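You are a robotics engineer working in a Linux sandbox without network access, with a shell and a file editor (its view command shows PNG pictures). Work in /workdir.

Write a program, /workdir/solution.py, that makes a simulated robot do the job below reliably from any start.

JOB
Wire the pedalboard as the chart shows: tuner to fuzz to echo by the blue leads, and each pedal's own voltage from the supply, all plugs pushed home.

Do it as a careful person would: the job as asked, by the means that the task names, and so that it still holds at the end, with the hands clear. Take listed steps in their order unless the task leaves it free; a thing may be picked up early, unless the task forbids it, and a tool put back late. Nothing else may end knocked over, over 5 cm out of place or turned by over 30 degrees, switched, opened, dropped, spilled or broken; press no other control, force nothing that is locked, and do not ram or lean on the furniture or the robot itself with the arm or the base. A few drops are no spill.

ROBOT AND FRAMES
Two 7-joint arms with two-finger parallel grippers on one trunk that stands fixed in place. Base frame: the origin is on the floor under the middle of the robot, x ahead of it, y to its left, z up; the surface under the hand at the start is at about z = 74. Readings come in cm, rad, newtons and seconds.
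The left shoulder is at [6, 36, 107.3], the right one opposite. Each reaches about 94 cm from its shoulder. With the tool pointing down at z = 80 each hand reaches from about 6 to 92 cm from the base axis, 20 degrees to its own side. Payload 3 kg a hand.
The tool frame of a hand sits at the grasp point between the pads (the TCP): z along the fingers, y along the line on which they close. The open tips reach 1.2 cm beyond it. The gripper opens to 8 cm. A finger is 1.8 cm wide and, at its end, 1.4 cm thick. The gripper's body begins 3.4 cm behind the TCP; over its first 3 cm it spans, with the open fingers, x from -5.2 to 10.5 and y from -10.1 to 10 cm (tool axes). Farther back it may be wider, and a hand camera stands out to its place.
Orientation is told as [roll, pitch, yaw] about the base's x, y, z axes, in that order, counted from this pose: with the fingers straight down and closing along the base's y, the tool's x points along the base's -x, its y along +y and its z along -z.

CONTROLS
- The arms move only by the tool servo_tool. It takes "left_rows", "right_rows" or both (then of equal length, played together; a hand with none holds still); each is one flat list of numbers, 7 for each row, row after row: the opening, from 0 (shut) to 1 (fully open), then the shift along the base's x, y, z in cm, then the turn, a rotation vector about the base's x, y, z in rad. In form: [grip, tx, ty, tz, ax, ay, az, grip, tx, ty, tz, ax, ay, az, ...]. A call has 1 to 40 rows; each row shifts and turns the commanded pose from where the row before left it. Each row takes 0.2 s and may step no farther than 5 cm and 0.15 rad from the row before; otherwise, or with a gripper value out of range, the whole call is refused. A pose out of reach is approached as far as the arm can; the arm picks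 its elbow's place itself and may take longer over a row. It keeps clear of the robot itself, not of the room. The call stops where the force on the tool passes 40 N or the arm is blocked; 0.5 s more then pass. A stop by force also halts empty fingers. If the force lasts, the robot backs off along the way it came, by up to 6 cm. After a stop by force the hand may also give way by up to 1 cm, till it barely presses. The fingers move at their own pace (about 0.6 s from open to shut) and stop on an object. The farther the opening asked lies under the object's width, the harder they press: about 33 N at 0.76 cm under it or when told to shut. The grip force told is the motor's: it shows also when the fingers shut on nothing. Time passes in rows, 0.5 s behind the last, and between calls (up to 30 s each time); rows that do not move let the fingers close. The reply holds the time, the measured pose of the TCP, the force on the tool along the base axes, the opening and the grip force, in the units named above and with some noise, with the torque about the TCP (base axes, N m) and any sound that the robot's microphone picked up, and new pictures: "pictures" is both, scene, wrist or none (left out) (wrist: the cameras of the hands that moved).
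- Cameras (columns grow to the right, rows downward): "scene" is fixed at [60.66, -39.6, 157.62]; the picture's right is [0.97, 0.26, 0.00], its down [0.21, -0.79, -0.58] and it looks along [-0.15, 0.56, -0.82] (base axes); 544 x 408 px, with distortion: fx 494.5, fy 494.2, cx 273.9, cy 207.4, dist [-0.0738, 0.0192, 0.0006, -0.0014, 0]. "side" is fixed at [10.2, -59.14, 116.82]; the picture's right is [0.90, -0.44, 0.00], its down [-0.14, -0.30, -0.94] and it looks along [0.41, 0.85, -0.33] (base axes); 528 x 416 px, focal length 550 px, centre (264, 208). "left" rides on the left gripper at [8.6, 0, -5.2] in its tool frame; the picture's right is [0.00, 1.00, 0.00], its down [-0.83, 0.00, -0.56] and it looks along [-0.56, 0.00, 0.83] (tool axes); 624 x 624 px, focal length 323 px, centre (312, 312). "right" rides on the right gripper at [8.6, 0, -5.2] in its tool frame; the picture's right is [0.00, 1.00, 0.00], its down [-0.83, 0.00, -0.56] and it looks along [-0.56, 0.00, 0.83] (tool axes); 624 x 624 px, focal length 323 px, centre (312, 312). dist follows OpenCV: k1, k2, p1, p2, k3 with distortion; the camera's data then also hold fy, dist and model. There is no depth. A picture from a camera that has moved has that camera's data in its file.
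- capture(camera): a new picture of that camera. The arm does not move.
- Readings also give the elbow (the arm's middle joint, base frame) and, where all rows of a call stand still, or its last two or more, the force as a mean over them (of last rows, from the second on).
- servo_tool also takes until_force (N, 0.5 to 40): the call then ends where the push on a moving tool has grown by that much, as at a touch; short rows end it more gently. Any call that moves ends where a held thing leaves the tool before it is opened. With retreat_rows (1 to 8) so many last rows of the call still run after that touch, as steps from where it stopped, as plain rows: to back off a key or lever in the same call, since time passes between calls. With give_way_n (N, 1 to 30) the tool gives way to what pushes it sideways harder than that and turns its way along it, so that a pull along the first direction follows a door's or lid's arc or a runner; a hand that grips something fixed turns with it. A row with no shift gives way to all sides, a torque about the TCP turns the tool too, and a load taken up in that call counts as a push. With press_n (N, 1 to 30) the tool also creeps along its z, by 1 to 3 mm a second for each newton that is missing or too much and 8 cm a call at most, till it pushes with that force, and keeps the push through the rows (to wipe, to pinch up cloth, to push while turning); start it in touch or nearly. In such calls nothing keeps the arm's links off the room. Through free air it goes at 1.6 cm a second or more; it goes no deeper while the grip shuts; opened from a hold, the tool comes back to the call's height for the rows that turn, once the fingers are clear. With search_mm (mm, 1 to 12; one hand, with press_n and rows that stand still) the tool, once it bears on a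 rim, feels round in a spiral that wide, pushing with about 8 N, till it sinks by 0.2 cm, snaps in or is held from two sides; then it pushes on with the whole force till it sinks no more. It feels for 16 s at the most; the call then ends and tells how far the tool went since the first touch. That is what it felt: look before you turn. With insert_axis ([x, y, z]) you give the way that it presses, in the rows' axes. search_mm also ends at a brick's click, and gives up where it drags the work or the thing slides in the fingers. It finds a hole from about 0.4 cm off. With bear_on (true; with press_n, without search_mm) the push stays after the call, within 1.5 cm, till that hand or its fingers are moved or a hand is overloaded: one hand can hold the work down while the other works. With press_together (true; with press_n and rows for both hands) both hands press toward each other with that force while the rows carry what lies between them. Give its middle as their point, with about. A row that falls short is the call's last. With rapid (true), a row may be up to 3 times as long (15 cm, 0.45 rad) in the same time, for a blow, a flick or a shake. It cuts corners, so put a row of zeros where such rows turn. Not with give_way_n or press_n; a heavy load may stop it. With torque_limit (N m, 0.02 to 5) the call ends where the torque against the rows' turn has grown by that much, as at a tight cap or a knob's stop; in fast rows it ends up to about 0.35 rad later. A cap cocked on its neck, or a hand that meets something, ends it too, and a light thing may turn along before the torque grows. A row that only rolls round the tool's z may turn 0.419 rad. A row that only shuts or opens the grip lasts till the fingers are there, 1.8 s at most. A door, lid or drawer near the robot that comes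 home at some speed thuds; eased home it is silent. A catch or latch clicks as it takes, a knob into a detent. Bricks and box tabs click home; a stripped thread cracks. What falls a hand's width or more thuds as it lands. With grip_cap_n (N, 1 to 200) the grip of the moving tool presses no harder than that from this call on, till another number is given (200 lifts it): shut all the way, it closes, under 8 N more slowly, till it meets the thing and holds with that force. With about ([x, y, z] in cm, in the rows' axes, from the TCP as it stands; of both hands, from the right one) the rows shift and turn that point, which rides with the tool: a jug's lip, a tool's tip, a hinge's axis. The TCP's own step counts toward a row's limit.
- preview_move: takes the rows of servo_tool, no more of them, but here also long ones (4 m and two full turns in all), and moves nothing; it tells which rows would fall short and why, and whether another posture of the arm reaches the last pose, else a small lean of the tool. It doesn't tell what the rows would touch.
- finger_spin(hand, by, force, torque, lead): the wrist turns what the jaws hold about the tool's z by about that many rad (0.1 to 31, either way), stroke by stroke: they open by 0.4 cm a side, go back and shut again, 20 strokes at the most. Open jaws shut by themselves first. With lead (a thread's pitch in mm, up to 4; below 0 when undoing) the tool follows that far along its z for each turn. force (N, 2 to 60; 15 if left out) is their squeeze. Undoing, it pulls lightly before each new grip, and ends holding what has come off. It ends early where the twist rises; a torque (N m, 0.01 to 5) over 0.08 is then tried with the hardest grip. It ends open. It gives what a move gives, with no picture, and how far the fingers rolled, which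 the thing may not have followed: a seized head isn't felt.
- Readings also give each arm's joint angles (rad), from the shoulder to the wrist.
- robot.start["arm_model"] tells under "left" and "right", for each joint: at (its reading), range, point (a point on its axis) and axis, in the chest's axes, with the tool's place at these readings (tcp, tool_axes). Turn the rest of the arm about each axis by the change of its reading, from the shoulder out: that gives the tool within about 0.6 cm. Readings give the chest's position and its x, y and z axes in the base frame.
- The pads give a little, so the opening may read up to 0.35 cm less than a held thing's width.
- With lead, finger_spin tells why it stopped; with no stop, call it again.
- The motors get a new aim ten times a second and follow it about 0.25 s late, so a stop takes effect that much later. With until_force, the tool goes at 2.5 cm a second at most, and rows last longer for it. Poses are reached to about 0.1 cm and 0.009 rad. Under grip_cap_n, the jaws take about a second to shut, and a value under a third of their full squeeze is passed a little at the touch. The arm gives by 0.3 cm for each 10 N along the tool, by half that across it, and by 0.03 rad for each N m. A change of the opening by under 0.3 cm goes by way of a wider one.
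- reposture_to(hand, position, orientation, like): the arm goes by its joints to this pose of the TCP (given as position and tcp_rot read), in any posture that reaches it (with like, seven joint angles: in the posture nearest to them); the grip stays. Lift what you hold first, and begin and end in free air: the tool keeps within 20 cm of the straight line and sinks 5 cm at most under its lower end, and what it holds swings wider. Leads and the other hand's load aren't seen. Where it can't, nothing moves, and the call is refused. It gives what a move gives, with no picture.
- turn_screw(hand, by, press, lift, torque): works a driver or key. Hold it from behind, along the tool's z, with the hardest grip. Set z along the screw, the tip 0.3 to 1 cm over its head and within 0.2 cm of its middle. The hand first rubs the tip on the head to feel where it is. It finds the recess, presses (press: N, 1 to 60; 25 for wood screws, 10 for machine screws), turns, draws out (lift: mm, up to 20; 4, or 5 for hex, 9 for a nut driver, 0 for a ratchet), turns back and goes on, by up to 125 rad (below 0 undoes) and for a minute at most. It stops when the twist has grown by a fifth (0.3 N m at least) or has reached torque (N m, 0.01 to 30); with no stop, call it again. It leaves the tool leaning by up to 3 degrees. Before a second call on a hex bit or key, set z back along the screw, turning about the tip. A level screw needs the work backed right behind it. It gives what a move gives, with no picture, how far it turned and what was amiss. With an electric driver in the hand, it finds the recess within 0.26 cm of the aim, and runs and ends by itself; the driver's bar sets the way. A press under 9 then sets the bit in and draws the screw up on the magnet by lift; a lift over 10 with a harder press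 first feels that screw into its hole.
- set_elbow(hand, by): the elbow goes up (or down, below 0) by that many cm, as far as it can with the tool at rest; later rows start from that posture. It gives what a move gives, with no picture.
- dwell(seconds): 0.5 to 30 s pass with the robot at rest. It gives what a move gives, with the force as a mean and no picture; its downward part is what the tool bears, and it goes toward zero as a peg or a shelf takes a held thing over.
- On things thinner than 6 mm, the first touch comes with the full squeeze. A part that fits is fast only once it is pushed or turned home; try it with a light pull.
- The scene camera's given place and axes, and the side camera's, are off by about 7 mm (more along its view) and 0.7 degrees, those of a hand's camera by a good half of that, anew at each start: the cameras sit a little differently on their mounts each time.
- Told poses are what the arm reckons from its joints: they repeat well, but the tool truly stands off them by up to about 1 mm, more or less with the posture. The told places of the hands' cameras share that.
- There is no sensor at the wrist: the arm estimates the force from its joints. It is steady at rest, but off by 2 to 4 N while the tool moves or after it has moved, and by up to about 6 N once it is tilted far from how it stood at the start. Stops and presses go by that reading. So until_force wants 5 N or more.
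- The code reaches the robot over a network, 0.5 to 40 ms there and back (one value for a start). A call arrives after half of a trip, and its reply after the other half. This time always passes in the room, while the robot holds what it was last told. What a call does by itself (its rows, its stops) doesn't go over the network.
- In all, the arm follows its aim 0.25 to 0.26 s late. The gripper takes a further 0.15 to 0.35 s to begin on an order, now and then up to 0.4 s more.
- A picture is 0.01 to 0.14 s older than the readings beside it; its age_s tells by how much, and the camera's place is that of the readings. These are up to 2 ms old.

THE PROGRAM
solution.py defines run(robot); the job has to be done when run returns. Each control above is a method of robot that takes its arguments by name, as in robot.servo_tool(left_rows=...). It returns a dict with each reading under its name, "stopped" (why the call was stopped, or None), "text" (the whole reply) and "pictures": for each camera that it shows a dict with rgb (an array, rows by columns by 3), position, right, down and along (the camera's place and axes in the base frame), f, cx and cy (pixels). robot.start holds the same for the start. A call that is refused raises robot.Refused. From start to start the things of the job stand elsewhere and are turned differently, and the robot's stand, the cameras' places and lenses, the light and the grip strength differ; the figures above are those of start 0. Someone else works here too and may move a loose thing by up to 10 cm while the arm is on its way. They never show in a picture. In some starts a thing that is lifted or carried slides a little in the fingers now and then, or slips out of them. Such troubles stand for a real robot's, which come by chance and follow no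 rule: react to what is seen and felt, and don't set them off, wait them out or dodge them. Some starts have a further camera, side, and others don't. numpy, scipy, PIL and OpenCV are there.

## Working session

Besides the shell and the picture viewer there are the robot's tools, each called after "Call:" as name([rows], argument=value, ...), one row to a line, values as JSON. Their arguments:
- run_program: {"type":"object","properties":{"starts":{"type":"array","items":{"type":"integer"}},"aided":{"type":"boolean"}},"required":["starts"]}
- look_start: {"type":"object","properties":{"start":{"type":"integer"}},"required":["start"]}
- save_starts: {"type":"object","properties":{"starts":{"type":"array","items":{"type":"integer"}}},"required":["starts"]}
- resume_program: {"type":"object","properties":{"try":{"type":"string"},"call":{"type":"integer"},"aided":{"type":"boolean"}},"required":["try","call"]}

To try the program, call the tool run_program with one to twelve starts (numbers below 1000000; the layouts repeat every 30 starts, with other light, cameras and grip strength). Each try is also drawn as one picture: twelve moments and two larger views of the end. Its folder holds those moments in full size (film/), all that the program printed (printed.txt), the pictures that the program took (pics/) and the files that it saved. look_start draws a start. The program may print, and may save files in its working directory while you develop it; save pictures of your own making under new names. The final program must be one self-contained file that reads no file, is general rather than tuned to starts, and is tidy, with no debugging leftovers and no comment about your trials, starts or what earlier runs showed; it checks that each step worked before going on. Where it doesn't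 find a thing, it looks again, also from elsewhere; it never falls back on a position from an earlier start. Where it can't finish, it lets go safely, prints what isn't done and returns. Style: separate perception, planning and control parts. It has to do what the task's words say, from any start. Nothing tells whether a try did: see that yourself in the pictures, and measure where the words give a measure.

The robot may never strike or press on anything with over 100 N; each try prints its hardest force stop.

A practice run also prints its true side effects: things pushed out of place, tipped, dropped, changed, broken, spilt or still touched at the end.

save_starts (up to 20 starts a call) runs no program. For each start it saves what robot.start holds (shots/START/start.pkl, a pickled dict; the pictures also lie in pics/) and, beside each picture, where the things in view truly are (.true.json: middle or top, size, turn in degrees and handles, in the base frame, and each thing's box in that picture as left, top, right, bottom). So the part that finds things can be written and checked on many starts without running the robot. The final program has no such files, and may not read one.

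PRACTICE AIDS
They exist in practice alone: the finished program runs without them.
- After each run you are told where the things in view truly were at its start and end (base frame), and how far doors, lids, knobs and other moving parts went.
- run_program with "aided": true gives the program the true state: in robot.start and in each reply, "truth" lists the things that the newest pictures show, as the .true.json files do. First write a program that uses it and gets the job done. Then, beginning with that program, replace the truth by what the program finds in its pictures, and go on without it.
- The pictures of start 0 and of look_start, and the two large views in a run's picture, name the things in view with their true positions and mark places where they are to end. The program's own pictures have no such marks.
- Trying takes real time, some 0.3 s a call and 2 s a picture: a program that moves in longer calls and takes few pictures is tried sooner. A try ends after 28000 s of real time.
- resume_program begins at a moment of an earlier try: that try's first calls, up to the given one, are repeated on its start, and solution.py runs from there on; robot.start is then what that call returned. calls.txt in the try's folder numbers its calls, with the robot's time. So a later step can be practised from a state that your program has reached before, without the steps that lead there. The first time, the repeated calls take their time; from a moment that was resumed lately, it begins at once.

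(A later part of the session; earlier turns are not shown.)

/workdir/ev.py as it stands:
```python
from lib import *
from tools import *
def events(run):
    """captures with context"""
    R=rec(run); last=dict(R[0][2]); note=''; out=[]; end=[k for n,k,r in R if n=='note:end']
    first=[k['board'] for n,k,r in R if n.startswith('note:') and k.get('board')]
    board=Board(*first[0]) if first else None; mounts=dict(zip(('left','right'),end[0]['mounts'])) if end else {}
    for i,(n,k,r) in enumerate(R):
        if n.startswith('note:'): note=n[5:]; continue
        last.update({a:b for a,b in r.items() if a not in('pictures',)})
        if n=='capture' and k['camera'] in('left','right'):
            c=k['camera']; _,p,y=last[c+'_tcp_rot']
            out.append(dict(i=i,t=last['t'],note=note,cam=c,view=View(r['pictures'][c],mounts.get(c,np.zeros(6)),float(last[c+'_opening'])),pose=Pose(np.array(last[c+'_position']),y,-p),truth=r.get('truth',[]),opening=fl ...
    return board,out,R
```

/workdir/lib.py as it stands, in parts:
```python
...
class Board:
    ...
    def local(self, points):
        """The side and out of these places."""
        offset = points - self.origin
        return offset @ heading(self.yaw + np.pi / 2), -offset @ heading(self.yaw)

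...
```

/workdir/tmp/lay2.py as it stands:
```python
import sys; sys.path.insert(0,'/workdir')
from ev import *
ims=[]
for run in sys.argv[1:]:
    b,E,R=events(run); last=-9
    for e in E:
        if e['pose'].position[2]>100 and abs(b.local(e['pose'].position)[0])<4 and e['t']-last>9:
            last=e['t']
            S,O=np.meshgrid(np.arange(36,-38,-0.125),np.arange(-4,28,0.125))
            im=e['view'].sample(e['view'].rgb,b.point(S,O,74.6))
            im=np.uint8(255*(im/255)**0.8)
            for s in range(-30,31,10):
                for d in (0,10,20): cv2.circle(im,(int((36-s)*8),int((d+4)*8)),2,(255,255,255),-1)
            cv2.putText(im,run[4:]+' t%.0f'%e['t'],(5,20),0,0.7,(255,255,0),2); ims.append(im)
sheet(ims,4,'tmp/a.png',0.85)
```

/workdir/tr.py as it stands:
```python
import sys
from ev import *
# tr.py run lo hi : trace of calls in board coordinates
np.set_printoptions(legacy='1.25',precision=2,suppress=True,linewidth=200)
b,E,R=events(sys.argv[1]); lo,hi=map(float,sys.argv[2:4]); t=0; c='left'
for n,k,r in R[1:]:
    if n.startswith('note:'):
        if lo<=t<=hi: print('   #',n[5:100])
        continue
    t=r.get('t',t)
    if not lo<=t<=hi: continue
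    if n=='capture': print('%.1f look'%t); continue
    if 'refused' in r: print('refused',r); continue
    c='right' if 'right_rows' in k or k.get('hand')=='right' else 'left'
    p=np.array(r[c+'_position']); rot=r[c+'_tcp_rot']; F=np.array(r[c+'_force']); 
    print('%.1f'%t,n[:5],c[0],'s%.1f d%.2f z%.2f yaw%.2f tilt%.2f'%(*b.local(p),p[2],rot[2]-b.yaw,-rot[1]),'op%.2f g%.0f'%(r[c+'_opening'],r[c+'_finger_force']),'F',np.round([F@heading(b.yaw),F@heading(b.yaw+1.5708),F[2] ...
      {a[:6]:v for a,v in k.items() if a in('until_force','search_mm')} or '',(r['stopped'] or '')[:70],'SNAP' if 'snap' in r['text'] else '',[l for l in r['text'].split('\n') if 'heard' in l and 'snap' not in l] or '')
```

```bash
cd /workdir; python tmp/lay2.py 027_start14; python tr.py 027_start16 768 800 | cut -c1-150; python tr.py 027_start14 0 900 | grep -v "touch\|as muc" | grep -i -B3 -A3 "stopped" | cut -c1-220 | head -20
```

```text
768.2 servo l s0.0 d12.06 z101.04 yaw0.00 tilt-0.15 op8.00 g0 F [ 4  2 -1]    
768.2 look
   # Taking a black plug to echo 18 V with the left hand.
770.6 servo l s-21.6 d7.31 z86.96 yaw-0.72 tilt0.13 op2.72 g0 F [ 2 -1 -1]    
770.6 look
771.8 servo l s-20.1 d9.16 z80.07 yaw-0.73 tilt0.14 op2.72 g0 F [ 2  0 -1]    
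775.1 servo l s-20.1 d9.36 z75.46 yaw-0.73 tilt0.14 op2.72 g0 F [ 1 -2 -2] {'until_': 8.0}   
776.0 servo l s-20.0 d9.34 z75.41 yaw-0.73 tilt0.14 op0.99 g21 F [ 2  0 -1]    
781.3 servo l s-20.1 d9.33 z86.91 yaw-0.73 tilt0.14 op0.99 g21 F [ 2  0 -2] {'until_': 8.0}   
783.1 servo l s-15.6 d12.45 z87.08 yaw0.00 tilt0.14 op0.99 g21 F [ 2 -1 -2]    
784.6 servo l s-15.6 d12.58 z80.25 yaw-0.00 tilt0.14 op0.99 g21 F [ 1  1 -2]    
784.6 look
787.3 servo l s-15.5 d3.59 z78.67 yaw-0.00 tilt0.10 op0.99 g21 F [ 4  0 -1]    
789.8 servo l s-15.5 d1.58 z78.61 yaw-0.00 tilt0.10 op0.99 g21 F [ 5 -2 -2] {'until_': 15.0} stopped in row 10 (left hand): the force on the tool chan
   #   push True -0.17 -0.73
790.9 servo l s-15.5 d1.64 z78.70 yaw-0.00 tilt0.10 op1.89 g0 F [ 2  0 -2]    
792.4 servo l s-15.5 d1.64 z86.91 yaw-0.00 tilt0.10 op1.89 g0 F [ 3  0 -2]    
   # Trouble: the left arm has no posture for this move
   # Trouble: the left arm has no posture for this move
   # Trouble: the left arm has no posture for this move
   # end
55.8 servo l s-18.3 d19.41 z80.99 yaw0.00 tilt0.15 op0.97 g26 F [1 2 0]    
57.5 servo l s-18.3 d9.94 z79.01 yaw0.00 tilt0.14 op0.97 g26 F [0 2 0]    
60.1 servo l s-18.4 d10.03 z76.09 yaw0.00 tilt0.15 op0.97 g26 F [1 1 5] {'until_': 7.0}   
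61.2 servo l s-18.5 d10.02 z76.18 yaw0.00 tilt0.14 op1.87 g0 F [0 1 1]  stopped in row 1 (left hand): the force on the tool passed its limit a  
62.9 servo l s-18.5 d10.04 z86.88 yaw0.00 tilt0.14 op1.87 g0 F [1 2 0]    
64.7 servo l s-0.1 d11.98 z101.10 yaw-0.00 tilt-0.14 op8.00 g0 F [ 0  0 -1]    
64.7 look
```

View /workdir/tmp/a.png

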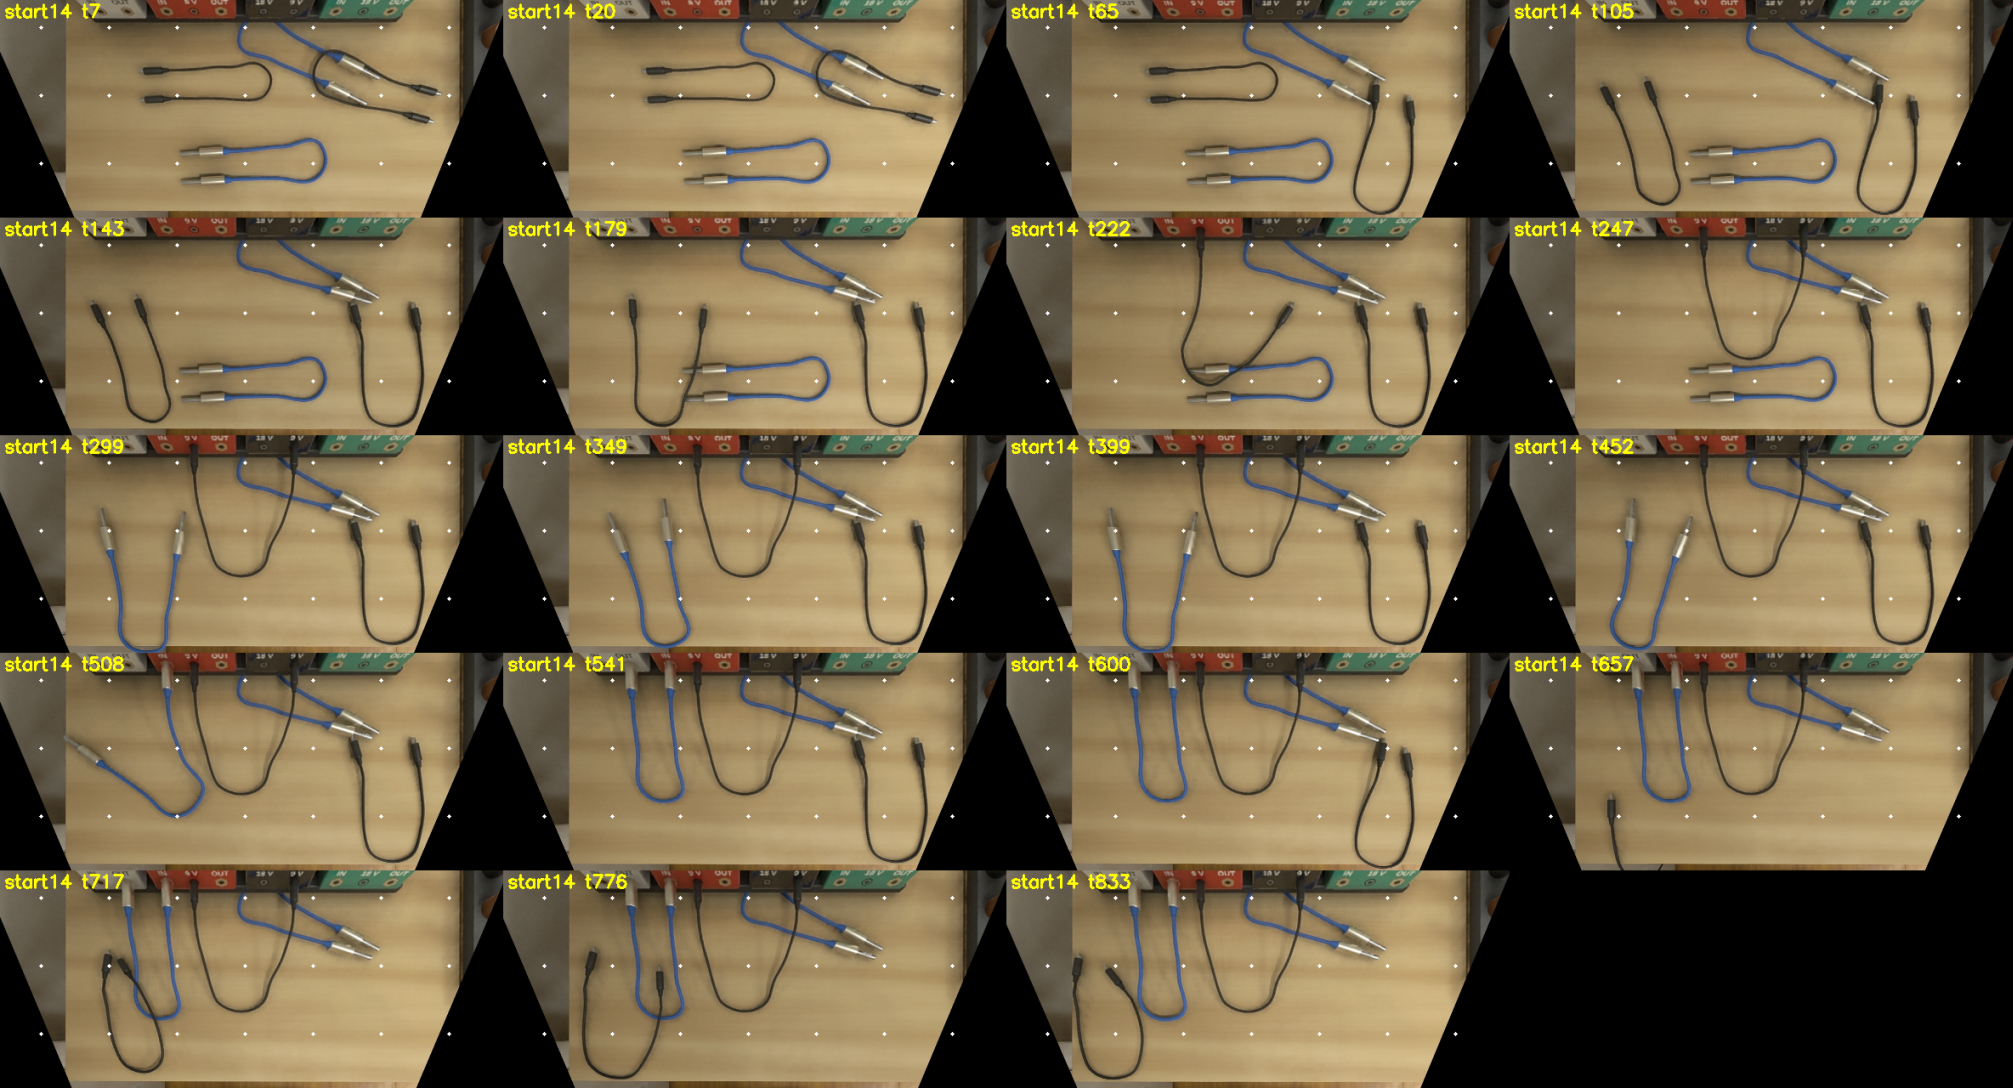

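```bash
cd /workdir; cat src/e_kinematics.py | sed -n 14,90p; python tmp/lay2.py 027_start16 027_start6; python tmp/land2.py 027_start16 027_start6 027_start8 027_start11 027_start21 | cut -c1-130
```

```text
class Kinematics:
    """Foresees an arm's postures, to keep its joints in range and its elbow within the shoulder's width."""
    ELBOW_OUT = 2.0
    LONGEST = 70.5        # from shoulder to wrist

    def __init__(self, model, chest, chest_axes):
        frame = np.array(chest_axes).T
        self.rest, self.limits = np.array(model["at"]), np.array(model["range"])
        self.axes = np.array(model["axis"]) @ frame.T
        self.axes /= np.linalg.norm(self.axes, axis=1, keepdims=True)
        self.points = np.array(model["point"]) @ frame.T + chest
        self.tcp = frame @ model["tcp"] + chest
        self.tool = frame @ np.array(model["tool_axes"]).T
        self.shoulder = self.points[1] * [1, 1, 0] + chest[2] * UP
        self.wrist = (self.points[4] - self.tcp) @ self.tool
        self.outward = np.sign(self.shoulder[1])

    def forward(self, joints):
        """The TCP, the tool's axes, the Jacobian and a point on each joint's axis."""
        rotation, shift, axes, points = np.eye(3), np.zeros(3), [], []
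        turns = Rotation.from_rotvec(self.axes * (joints - self.rest)[:, None]).as_matrix()
        for axis, point, turn in zip(self.axes, self.points, turns):
            axes.append(rotation @ axis)
            points.append(rotation @ point + shift)
            shift, rotation = shift + rotation @ (point - turn @ point), rotation @ turn
        tcp, axes, points = rotation @ self.tcp + shift, np.array(axes), np.array(points)
        return tcp, rotation @ self.tool, np.r_[np.cross(axes, tcp - points).T, axes.T], points

    def settle(self, joints, pose):
        """The nearest joint angles for a nearby pose."""
        target = pose.axes
        for _ in range(2):
            tcp, axes, jacobian, _ = self.forward(joints)
            error = np.r_[pose.position - tcp, Rotation.from_matrix(target @ axes.T).as_rotvec()]
            joints = joints + np.linalg.lstsq(jacobian, error, rcond=None)[0]
        return joints

    def too_far(self, pose):
        """Whether the wrist, which stands off the tool's axis, is out of reach whichever way it stands."""
        shoulder = (self.shoulder - pose.position) @ pose.axes
        return np.hypot(np.hypot(*shoulder[:2]) - np.hypot(*self.wrist[:2]), shoulder[2] - self.wrist[2]) > self.LONGEST

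    def follows(self, joints, start, poses):
        """Whether the arm gets through these poses from this posture."""
        for end in poses:
            for pose in glide(start, end, 8.0, 0.4):
                joints = self.settle(joints, pose)
                tcp, _, _, points = self.forward(joints)
                if ((joints < self.limits[:, 0] + 0.04).any() or (joints > self.limits[:, 1] - 0.04).any()
                        or np.linalg.norm(tcp - pose.position) > 0.3
                        or np.linalg.norm(points[4] - self.shoulder) > self.LONGEST
                        or (points[3, 1] - self.shoulder[1]) * self.outward > self.ELBOW_OUT):
                    return False
            start = end
        return True

    def swung(self, joints, pose, sense):
        """The posture with the elbow a little farther in (sense 1) or out (-1)."""
        idle = 0.25 * np.linalg.svd(self.forward(joints)[2])[2][-1]
        return min((self.settle(joints + way * idle, pose) for way in (1, -1)),
                   key=lambda option: sense * self.outward * self.forward(option)[3][3, 1])

    def posture_for(self, joints, start, poses):
        """The posture at `start`, as near the present one as may be, that gets through the poses."""
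        if any(self.too_far(pose) for pose in poses):
            return None
        if self.follows(joints, start, poses):
            return joints
        options = {1: joints, -1: joints}
        for _, sense in product(range(6), (1, -1)):
            options[sense] = self.swung(options[sense], start, sense)
            if self.follows(options[sense], start, poses):
                return options[sense]
        return None
02716 t0 blue tuner out n0 hang 7 tilt0.0 held +8.7 | (-5.9,15.0,z75,y-80)
02716 t0 black a better place n2 hang 4 tilt-0.0 held -4.9 | (-5.0,10.8,z74,y-15) (3.5,17.7,z75,y-68)
02716 t0 black a better place n2 hang 4 tilt0.0 held -4.8 | (-4.7,9.5,z75,y15) (-1.9,13.0,z75,y-51)
02716 t0 black fuzz 9 V n2 hang -4 tilt0.0 held +10.6 | (-2.3,2.7,z75,y-4)
02716 t0 blue fuzz out n4 hang -7 tilt-0.0 held +10.3 | (-3.7,10.9,z75,y-52)
02716 t0 black supply 18 V n6 hang -14 tilt0.5 held +12.0 | (-2.8,3.7,z75,y-27)
02716 t0 Laying the lead in supply  n7 hang -17 tilt0.5 held +15.0 | (-2.8,6.4,z75,y-43)
02716 t0 Laying the lead in supply  n7 hang 21 tilt-0.0 held +4.8 | (4.9,9.4,z75,y-2) (-2.2,5.9,z75,y7)
02716 t0 black supply 18 V n6 hang -14 tilt0.5 held +12.0 | 
02716 t0 Laying the lead in supply  n7 hang 21 tilt-0.0 held +4.8 | (4.8,9.2,z75,y0) (-2.3,4.9,z75,y9)
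02716 t0 black supply 18 V n6 hang -17 tilt0.5 held +15.0 | (-3.3,8.9,z75,y-50)
0276 t0 blue echo in n0 hang -3 tilt-0.0 held -8.6 | (5.4,10.7,z75,y52)
0276 t0 blue a better place n2 hang 15 tilt0.0 held -1.7 | (-1.5,8.9,z75,y7) (5.4,10.6,z75,y18)
0276 t0 Laying the lead in echo in n1 hang 1 tilt-0.0 held -1.6 | (-1.5,8.9,z75,y3) (2.4,10.0,z75,y-8) (12.6,8.9,z75,y7)
0276 t0 blue echo in n0 hang -3 tilt0.0 held -8.7 | (4.4,11.3,z75,y43)
0276 t0 Laying the lead in echo in n1 hang -13 tilt-0.0 held -1.5 | (-1.5,8.9,z75,y4) (6.2,11.4,z75,y12)
0276 t0 black cord to a better pla n0 hang 2 tilt0.5 held +0.1 | (6.7,15.4,z75,y63) (-11.2,15.8,z75,y-71) (-13.3,22.2,z75,y-79) (-
0276 t0 black fuzz 9 V n0 hang -1 tilt0.0 held +7.5 | (-3.1,10.2,z75,y-45) (-8.5,15.8,z75,y-71) (-10.6,22.2,z75,y-79)
0276 t0 blue fuzz in n2 hang 19 tilt0.0 held -8.6 | (4.1,10.5,z75,y54)
0276 t0 blue a better place n4 hang 18 tilt0.0 held -1.6 | (-1.5,8.9,z75,y6) (5.1,11.7,z75,y5)
0276 t0 black supply 18 V n4 hang -14 tilt-0.0 held +11.9 | (-1.0,12.0,z75,y-56)
0276 t0 blue fuzz out n6 hang -4 tilt-0.0 held +7.2 | (-6.0,7.5,z75,y-33)
0278 t0 black a better place n0 hang -27 tilt-0.0 held +4.8 | (4.7,9.6,z75,y-1) (-1.1,11.7,z75,y5)
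0278 t0 blue fuzz out n0 hang -5 tilt0.0 held +8.6 | (-2.8,15.8,z75,y-39)
0278 t0 black supply 18 V n2 hang -14 tilt-0.0 held +11.9 | (-1.3,13.1,z75,y-61) (-8.0,9.2,z75,y-24)
0278 t0 black supply 9 V n4 hang 5 tilt-0.0 held -11.9 | (0.8,11.8,z75,y51)
0278 t0 blue fuzz in n6 hang 13 tilt0.0 held -2.7 | (8.3,8.4,z75,y45)
02711 t0 blue a better place n0 hang 22 tilt-0.0 held +1.6 | (1.5,8.7,z75,y-8) (-5.8,9.1,z75,y-18)
02711 t0 black supply 9 V n0 hang 6 tilt0.0 held -11.8 | (1.7,12.1,z75,y52)
02711 t0 blue fuzz in n2 hang 19 tilt0.0 held -8.5 | (4.4,10.4,z75,y52)
02711 t0 blue fuzz out n4 hang -7 tilt-0.0 held +10.4 | (-3.3,11.3,z75,y-58)
02711 t0 black supply 18 V n6 hang -14 tilt0.0 held +12.0 | (-0.5,10.2,z75,y-44)
02721 t0 blue echo in n0 hang -3 tilt-0.0 held -8.8 | (4.6,11.0,z75,y56)
02721 t0 black supply 18 V n2 hang -14 tilt-0.0 held +11.9 | (-1.1,12.6,z75,y-57)
02721 t0 black a better place n4 hang 13 tilt0.0 held -4.8 | (-4.7,10.7,z75,y7) (-0.5,14.7,z75,y65)
02721 t0 blue a better place n4 hang -21 tilt-0.0 held -1.7 | (-1.5,9.1,z75,y6) (5.5,11.1,z75,y20)
02721 t0 black supply 9 V n4 hang 6 tilt0.0 held -12.0 | (0.8,13.0,z75,y59)
02721 t0 blue fuzz in n6 hang 15 tilt-0.0 held -4.2 | (6.8,8.5,z75,y45)
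```

View /workdir/tmp/a.png

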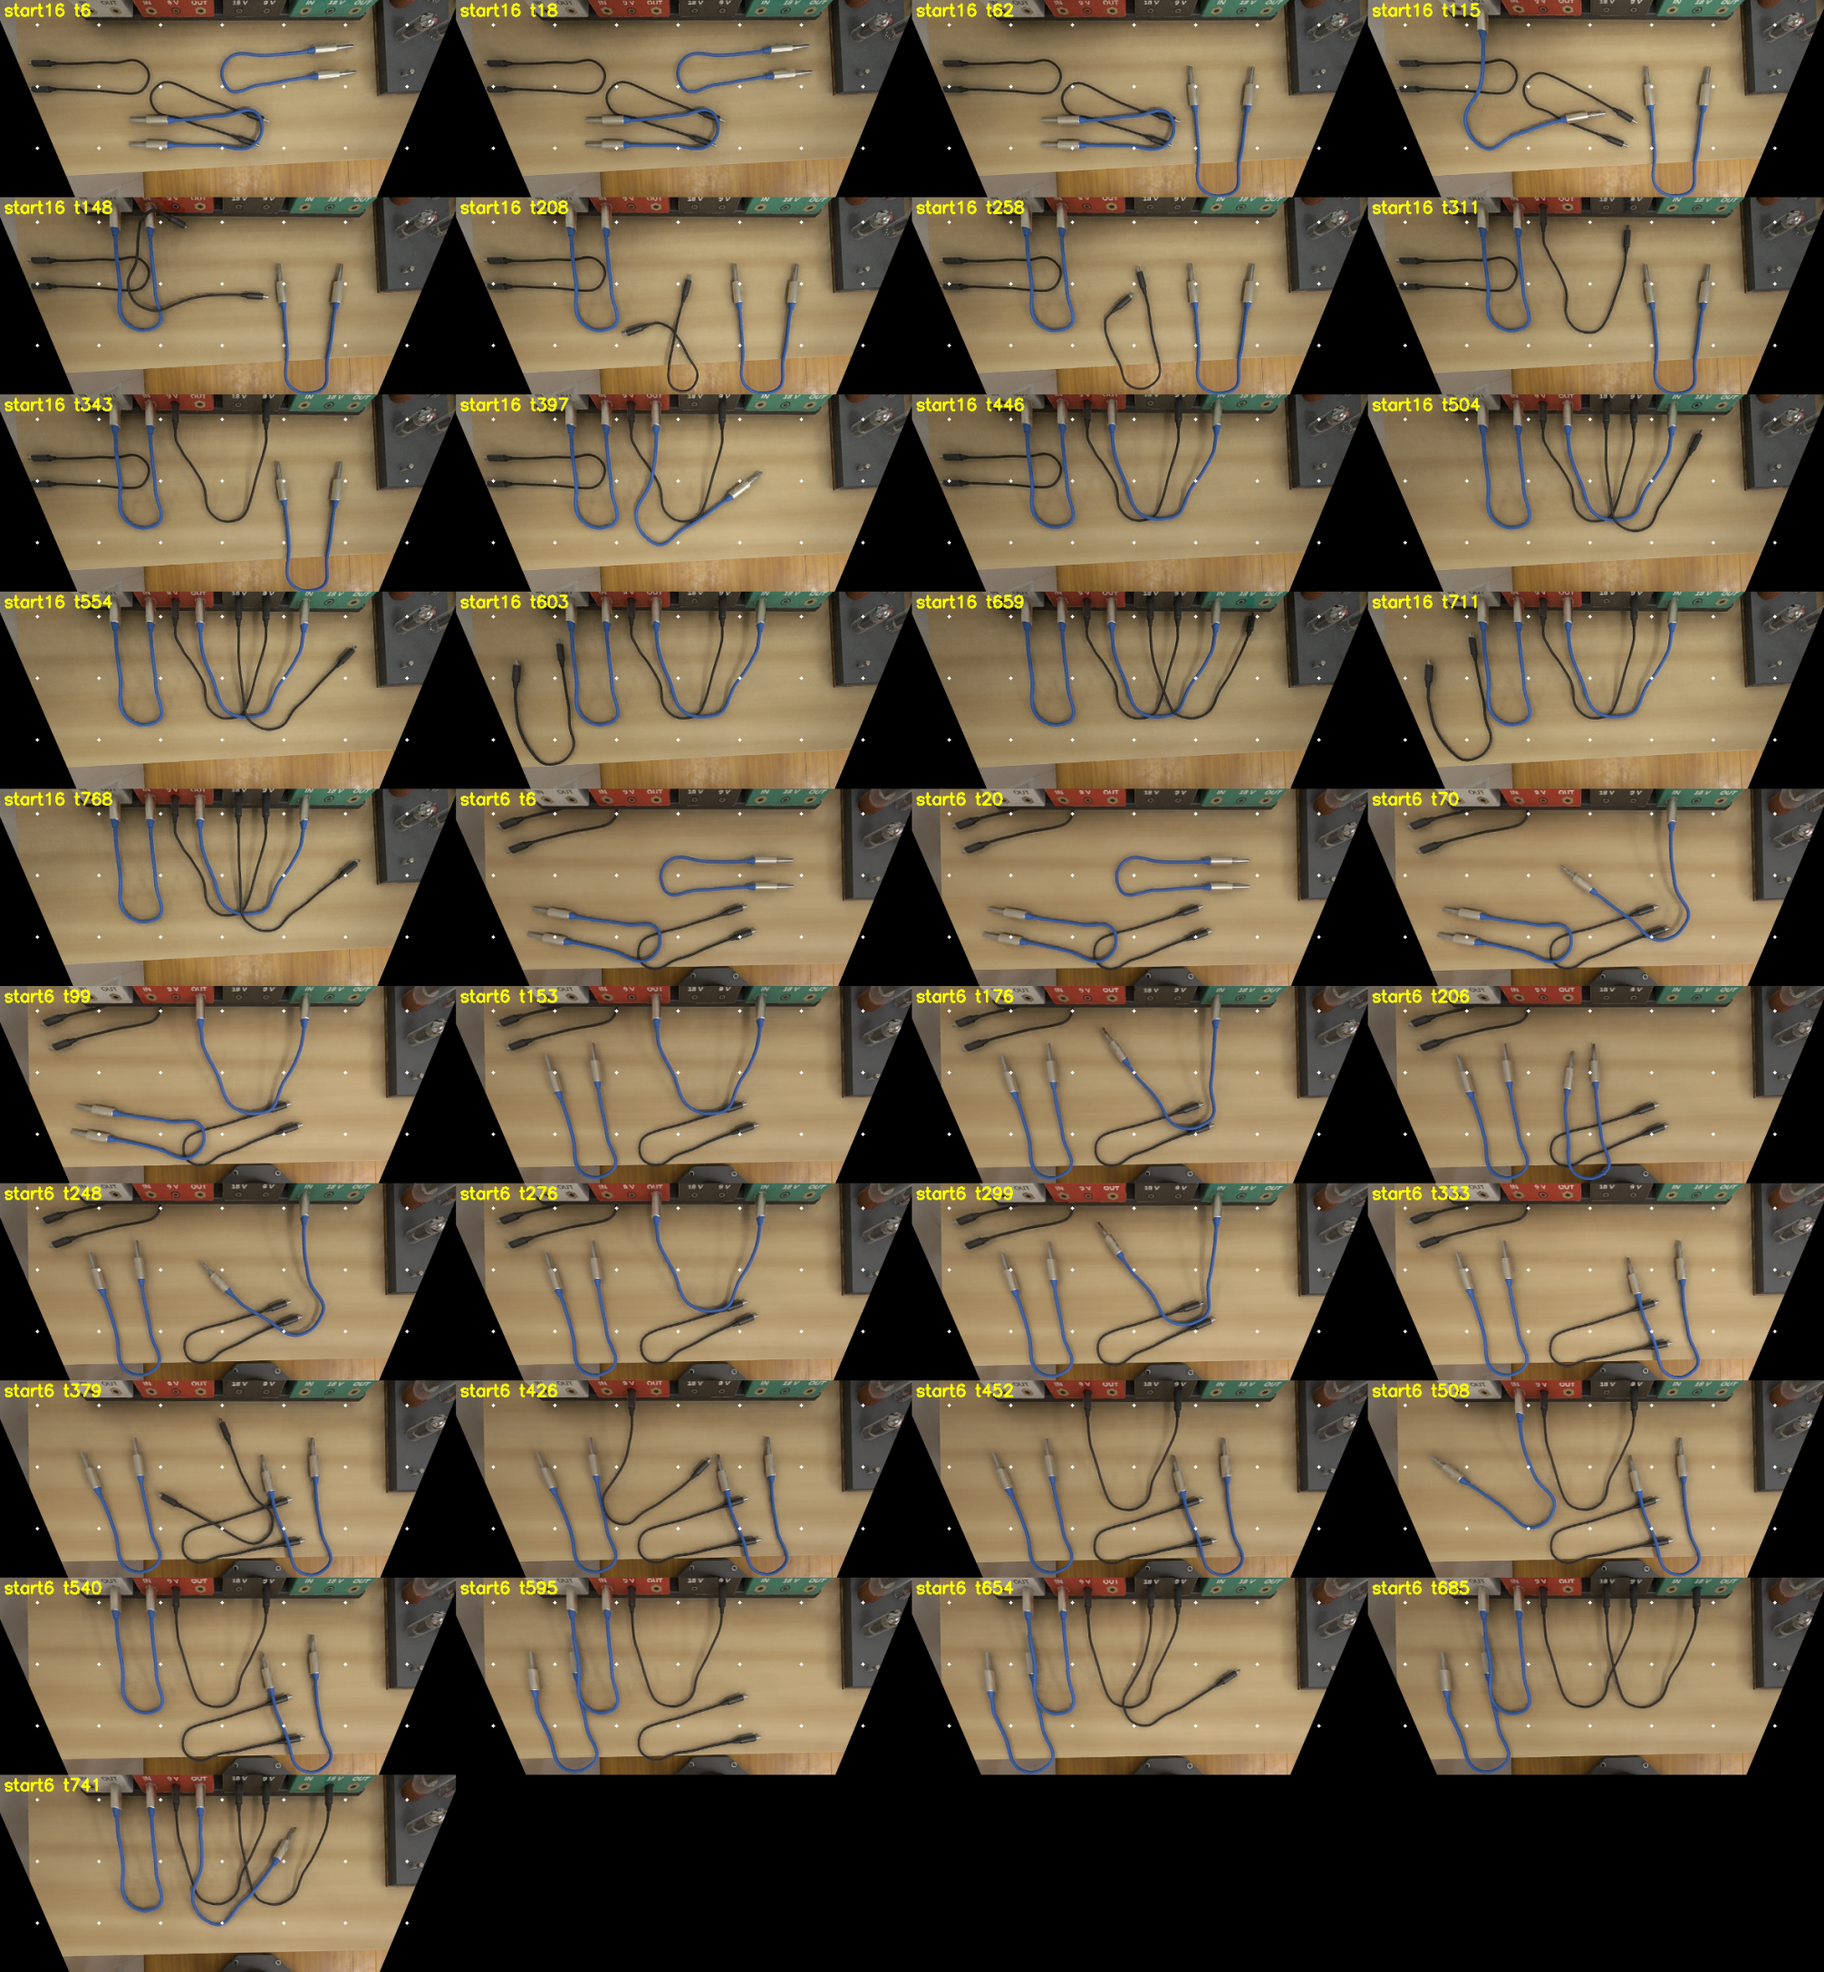

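```bash
cd /workdir; python tr.py 027_start14 606 658 | cut -c1-110; python - <<'E'
from ev import *
for run in ('027_start16','027_start8','027_start11'):
    b,E,R=events(run); last=None
    for n,k,r in R:
        if n=='dwell': last=r; out=[]
        elif last and n=='capture':
            me=np.array(r['left_position']) if 'left_position' in r else None
            P=[t for t in r.get('truth',[]) if t['name']=='power plug' and b.local(np.array(t['centre']))[1]>2 and t['centre'][2]<76]
            out.append(' '.join('(%.1f,%.1f)'%b.local(np.array(t['centre'])) for t in P))
            if len(out)==2: print(run,'t%.0f'%last['t'],'hand (%.1f,%.1f) tilt%.1f'%(*b.local(np.array(last['left_position'])),-last['left_tcp_rot'][1]),' | '.join(out)); last=None
E
```

```text
609.4 servo l s-16.7 d26.74 z86.97 yaw1.02 tilt0.01 op1.64 g0 F [0 1 1]    
611.3 servo l s-16.8 d26.57 z79.97 yaw1.02 tilt-0.00 op1.64 g0 F [-1  1 -1]    
614.6 servo l s-16.8 d26.75 z75.33 yaw1.03 tilt0.00 op1.64 g0 F [1 3 0] {'until_': 8.0}   
615.8 servo l s-16.8 d26.73 z75.33 yaw1.03 tilt0.00 op0.31 g26 F [0 0 0]    
624.3 servo l s-11.2 d22.62 z92.93 yaw1.03 tilt0.00 op0.31 g26 F [1 0 0] {'until_': 8.0}   
631.0 servo l s-7.1 d19.40 z107.22 yaw1.03 tilt0.00 op0.27 g26 F [1 0 0] {'until_': 8.0}   
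635.0 servo l s22.3 d14.01 z106.94 yaw1.19 tilt0.00 op0.27 g26 F [1 0 0]    
639.5 dwell l s22.3 d14.02 z106.93 yaw1.19 tilt0.00 op0.27 g26 F [0 1 1]    
643.1 servo l s22.3 d23.90 z80.95 yaw1.19 tilt0.00 op0.31 g26 F [ 1  0 -1]    
644.0 servo l s22.2 d25.73 z78.99 yaw1.19 tilt-0.00 op0.31 g26 F [0 1 0]    
646.5 servo l s22.3 d25.85 z75.79 yaw1.19 tilt-0.00 op0.31 g26 F [ 1  0 -1] {'until_': 7.0}   
648.0 servo l s22.3 d25.85 z75.79 yaw1.19 tilt-0.00 op1.21 g0 F [ 1  1 -1]    
649.7 servo l s22.3 d25.83 z87.03 yaw1.19 tilt0.00 op1.21 g0 F [1 1 1]    
650.8 repos l s22.3 d25.84 z86.99 yaw1.19 tilt-0.00 op1.21 g0 F [2 0 0]    
655.1 servo l s22.3 d25.90 z95.95 yaw1.19 tilt-0.00 op7.96 g0 F [1 0 1] {'until_': 7.0}   
657.4 servo l s0.0 d11.95 z101.04 yaw-0.00 tilt-0.15 op7.96 g0 F [0 1 1]    
657.4 look
027_start16 t48 hand (-14.0,14.0) tilt0.0 (29.4,10.5) (29.5,6.3) (-5.4,15.1) (-4.1,18.9) | (29.4,10.5) (29.5,6.3) (-5.4,15.1) (-4.1,18.9)
027_start16 t93 hand (7.0,5.5) tilt-0.0 (29.4,10.5) (29.5,6.3) (-5.7,14.9) (-4.1,19.0) | (29.4,10.5) (29.5,6.3) (-5.7,14.9) (-4.1,19.0)
027_start16 t191 hand (3.6,5.5) tilt-0.0 (29.4,10.5) (29.5,6.3) (-1.3,10.8) (7.2,17.7) | (29.4,10.5) (29.5,6.3) (-1.3,10.8) (7.2,17.7)
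027_start16 t240 hand (3.6,5.5) tilt0.0 (29.4,10.5) (29.5,6.3) (-1.1,9.5) (1.7,13.0) | (29.4,10.5) (29.5,6.3) (-1.1,9.5) (1.7,13.0)
027_start16 t292 hand (-3.7,5.5) tilt0.0 (29.4,10.5) (29.5,6.3) (-5.4,3.7) | (29.4,10.5) (29.5,6.3) (-6.0,2.7)
027_start16 t375 hand (-6.9,5.5) tilt-0.0 (29.4,10.5) (29.5,6.3) | (29.4,10.5) (29.5,6.3)
027_start16 t484 hand (-14.3,8.0) tilt0.5 (-17.2,3.7) | (-17.0,3.7)
027_start16 t535 hand (-17.3,8.0) tilt0.5 (-20.4,6.4) | (-20.1,6.4)
027_start16 t586 hand (21.4,5.5) tilt-0.0 (26.3,9.4) (19.2,5.9) | (26.3,9.4) (19.2,5.9)
027_start16 t640 hand (-14.3,8.0) tilt0.5  | 
027_start16 t694 hand (21.4,5.6) tilt-0.0 (26.2,9.2) (19.0,4.9) | (26.2,9.2) (19.0,4.9)
027_start16 t748 hand (-17.3,8.0) tilt0.5 (-20.8,9.1) | (-20.6,8.9)
027_start8 t64 hand (-27.1,5.5) tilt0.0 (4.1,13.8) (7.2,7.1) (-22.4,9.6) (-28.2,11.7) | (4.1,13.8) (7.2,7.1) (-22.4,9.6) (-28.2,11.7)
027_start8 t109 hand (-22.8,14.0) tilt0.0 (9.0,17.4) (7.3,10.1) (-22.6,9.4) (-28.9,11.6) | (9.0,17.4) (7.3,10.1) (-22.6,9.4) (-28.9,11.6)
027_start8 t151 hand (-5.5,5.6) tilt0.0 (8.6,17.2) (7.2,10.1) (-22.4,9.2) (-28.4,11.5) | (8.6,17.2) (7.2,10.1) (-22.4,9.2) (-28.4,11.5)
027_start8 t238 hand (-14.3,5.5) tilt-0.0 (-14.7,13.9) (-22.4,9.2) (-28.4,11.5) | (-15.7,13.1) (-22.4,9.2) (-28.4,11.5)
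027_start8 t327 hand (5.5,5.5) tilt-0.0 (6.0,12.6) | (6.2,11.8)
027_start8 t412 hand (13.1,5.5) tilt0.0  | 
027_start11 t46 hand (-19.8,14.0) tilt0.1 (10.6,8.3) (10.2,5.8) (-23.7,11.9) (-25.1,17.4) | (10.6,8.3) (10.2,5.8) (-23.7,11.9) (-25.1,17.4)
027_start11 t89 hand (21.6,5.5) tilt-0.0 (10.9,12.6) (8.4,13.7) (-23.7,11.9) (-25.1,17.4) | (10.9,12.6) (8.4,13.7) (-23.7,11.9) (-25.1,17.4)
027_start11 t125 hand (5.5,5.5) tilt0.0 (7.2,12.7) (-23.7,11.9) (-25.1,17.4) | (7.2,12.1) (-23.7,11.9) (-25.1,17.4)
027_start11 t208 hand (19.1,5.5) tilt0.0 (-23.7,11.9) (-25.1,17.4) | (-23.7,11.9) (-25.1,17.4)
027_start11 t293 hand (-7.1,5.5) tilt-0.0 (-23.7,11.9) (-25.1,17.4) | (-23.7,11.9) (-25.1,17.4)
027_start11 t382 hand (-14.3,5.5) tilt0.0 (-14.5,10.7) | (-14.8,10.2)
```

```bash
cd /workdir; python tmp/lay2.py 027_start21 027_start8; python tr.py 027_start21 191 246 | cut -c1-130; python tr.py 027_start8 21 36 | cut -c1-130
```

```text
191.3 servo l s-0.0 d12.02 z101.00 yaw-0.00 tilt-0.14 op8.00 g0 F [ 2 -1  0]    
191.3 look
   # Taking a black cord to a better place with the left hand.
194.3 repos l s-0.0 d12.03 z100.98 yaw-0.01 tilt-0.14 op8.00 g0 F [ 1  0 -2]    
195.6 servo l s-1.1 d19.77 z86.99 yaw0.10 tilt0.00 op1.01 g0 F [1 1 1]    
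196.8 servo l s-1.2 d19.86 z80.09 yaw0.10 tilt0.00 op1.01 g0 F [0 2 1]    
200.3 servo l s-1.2 d19.83 z75.68 yaw0.11 tilt-0.00 op1.01 g0 F [1 1 3] {'until_': 8.0} stopped in row 15 (left hand): the force o
   # Trouble: something is in the way of the fingers
202.1 servo l s-1.2 d19.89 z87.03 yaw0.11 tilt-0.00 op1.01 g0 F [ 1  1 -1]    
206.2 servo l s-1.2 d19.89 z95.95 yaw0.11 tilt-0.00 op8.00 g0 F [-1  1 -1] {'until_': 7.0}   
207.5 servo l s2.8 d11.97 z101.03 yaw0.01 tilt-0.15 op8.00 g0 F [0 1 0]    
207.5 look
   # Taking a black cord to a better place with the right hand.
210.5 servo l s13.2 d15.22 z110.99 yaw0.06 tilt0.00 op8.00 g0 F [1 0 0]    
212.7 servo r s-24.0 d13.07 z89.11 yaw0.49 tilt0.25 op8.00 g0 F [ 2 -1  1]    
212.7 look
214.1 servo r s-18.0 d8.97 z86.88 yaw0.00 tilt0.10 op8.00 g0 F [ 1 -1  1]    
214.1 look
216.0 servo r s-12.2 d13.00 z88.01 yaw-0.29 tilt0.25 op8.00 g0 F [1 0 1]    
216.0 look
217.8 servo r s-12.0 d12.02 z86.94 yaw0.50 tilt0.25 op8.00 g0 F [1 0 1]    
217.8 look
218.9 servo r s-6.0 d12.01 z88.01 yaw0.10 tilt0.25 op8.00 g0 F [ 2 -1  0]    
218.9 look
220.9 servo r s2.2 d17.93 z87.27 yaw0.60 tilt0.05 op2.36 g0 F [ 1 -1  0]    
   # Trouble: the right hand did not get there: out of reach
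222.4 servo r s2.2 d17.92 z87.26 yaw0.60 tilt0.05 op8.00 g0 F [ 0 -1  0] {'until_': 7.0}   
225.7 servo r s-50.5 d11.22 z111.04 yaw0.06 tilt0.00 op8.00 g0 F [1 0 0]    
227.3 servo l s-2.4 d11.99 z100.95 yaw-0.00 tilt-0.15 op8.00 g0 F [1 1 0]    
227.3 look
   # Taking a black cord to a better place with the left hand.
230.1 repos l s-2.4 d12.01 z100.94 yaw-0.00 tilt-0.15 op8.00 g0 F [1 1 1]    
232.0 servo l s-1.0 d20.99 z86.99 yaw-0.80 tilt-0.00 op1.69 g0 F [0 1 0]    
233.2 servo l s-1.1 d21.07 z79.99 yaw-0.80 tilt-0.00 op1.69 g0 F [0 1 0]    
236.5 servo l s-0.9 d20.91 z75.66 yaw-0.80 tilt-0.00 op1.69 g0 F [0 0 0] {'until_': 8.0} stopped in row 14 (left hand): the force 
   # Trouble: something is in the way of the fingers
238.2 servo l s-0.9 d20.98 z87.00 yaw-0.80 tilt-0.00 op1.69 g0 F [ 1  1 -1]    
239.2 repos l s-0.9 d20.97 z86.99 yaw-0.80 tilt-0.00 op1.69 g0 F [1 1 0]    
243.6 servo l s-0.9 d20.96 z95.90 yaw-0.80 tilt-0.00 op7.94 g0 F [ 1  1 -2] {'until_': 7.0}   
245.3 servo l s-0.9 d12.01 z101.01 yaw0.00 tilt-0.15 op7.94 g0 F [1 0 0]    
245.3 look
   # Taking a black plug to a better place with the left hand.
21.4 servo l s0.0 d12.05 z101.01 yaw0.00 tilt-0.14 op8.01 g0 F [ 1 -1  0]    
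21.4 look
   # Taking a blue cord to a better place with the left hand.
27.4 repos l s0.0 d12.03 z101.02 yaw-0.00 tilt-0.15 op8.01 g0 F [ 0 -1 -1]    
28.7 servo l s0.8 d6.76 z87.02 yaw-0.06 tilt-0.00 op1.89 g0 F [0 0 0]    
29.9 servo l s0.8 d6.74 z80.02 yaw-0.06 tilt0.00 op1.89 g0 F [-1 -1  0]    
33.6 servo l s0.9 d6.66 z75.54 yaw-0.06 tilt0.01 op1.89 g0 F [-1  0  2] {'until_': 8.0} stopped in row 15 (left hand): the force o
   # Trouble: something is in the way of the fingers
35.4 servo l s0.9 d6.72 z86.86 yaw-0.06 tilt0.01 op1.89 g0 F [ 0  0 -1]    
```

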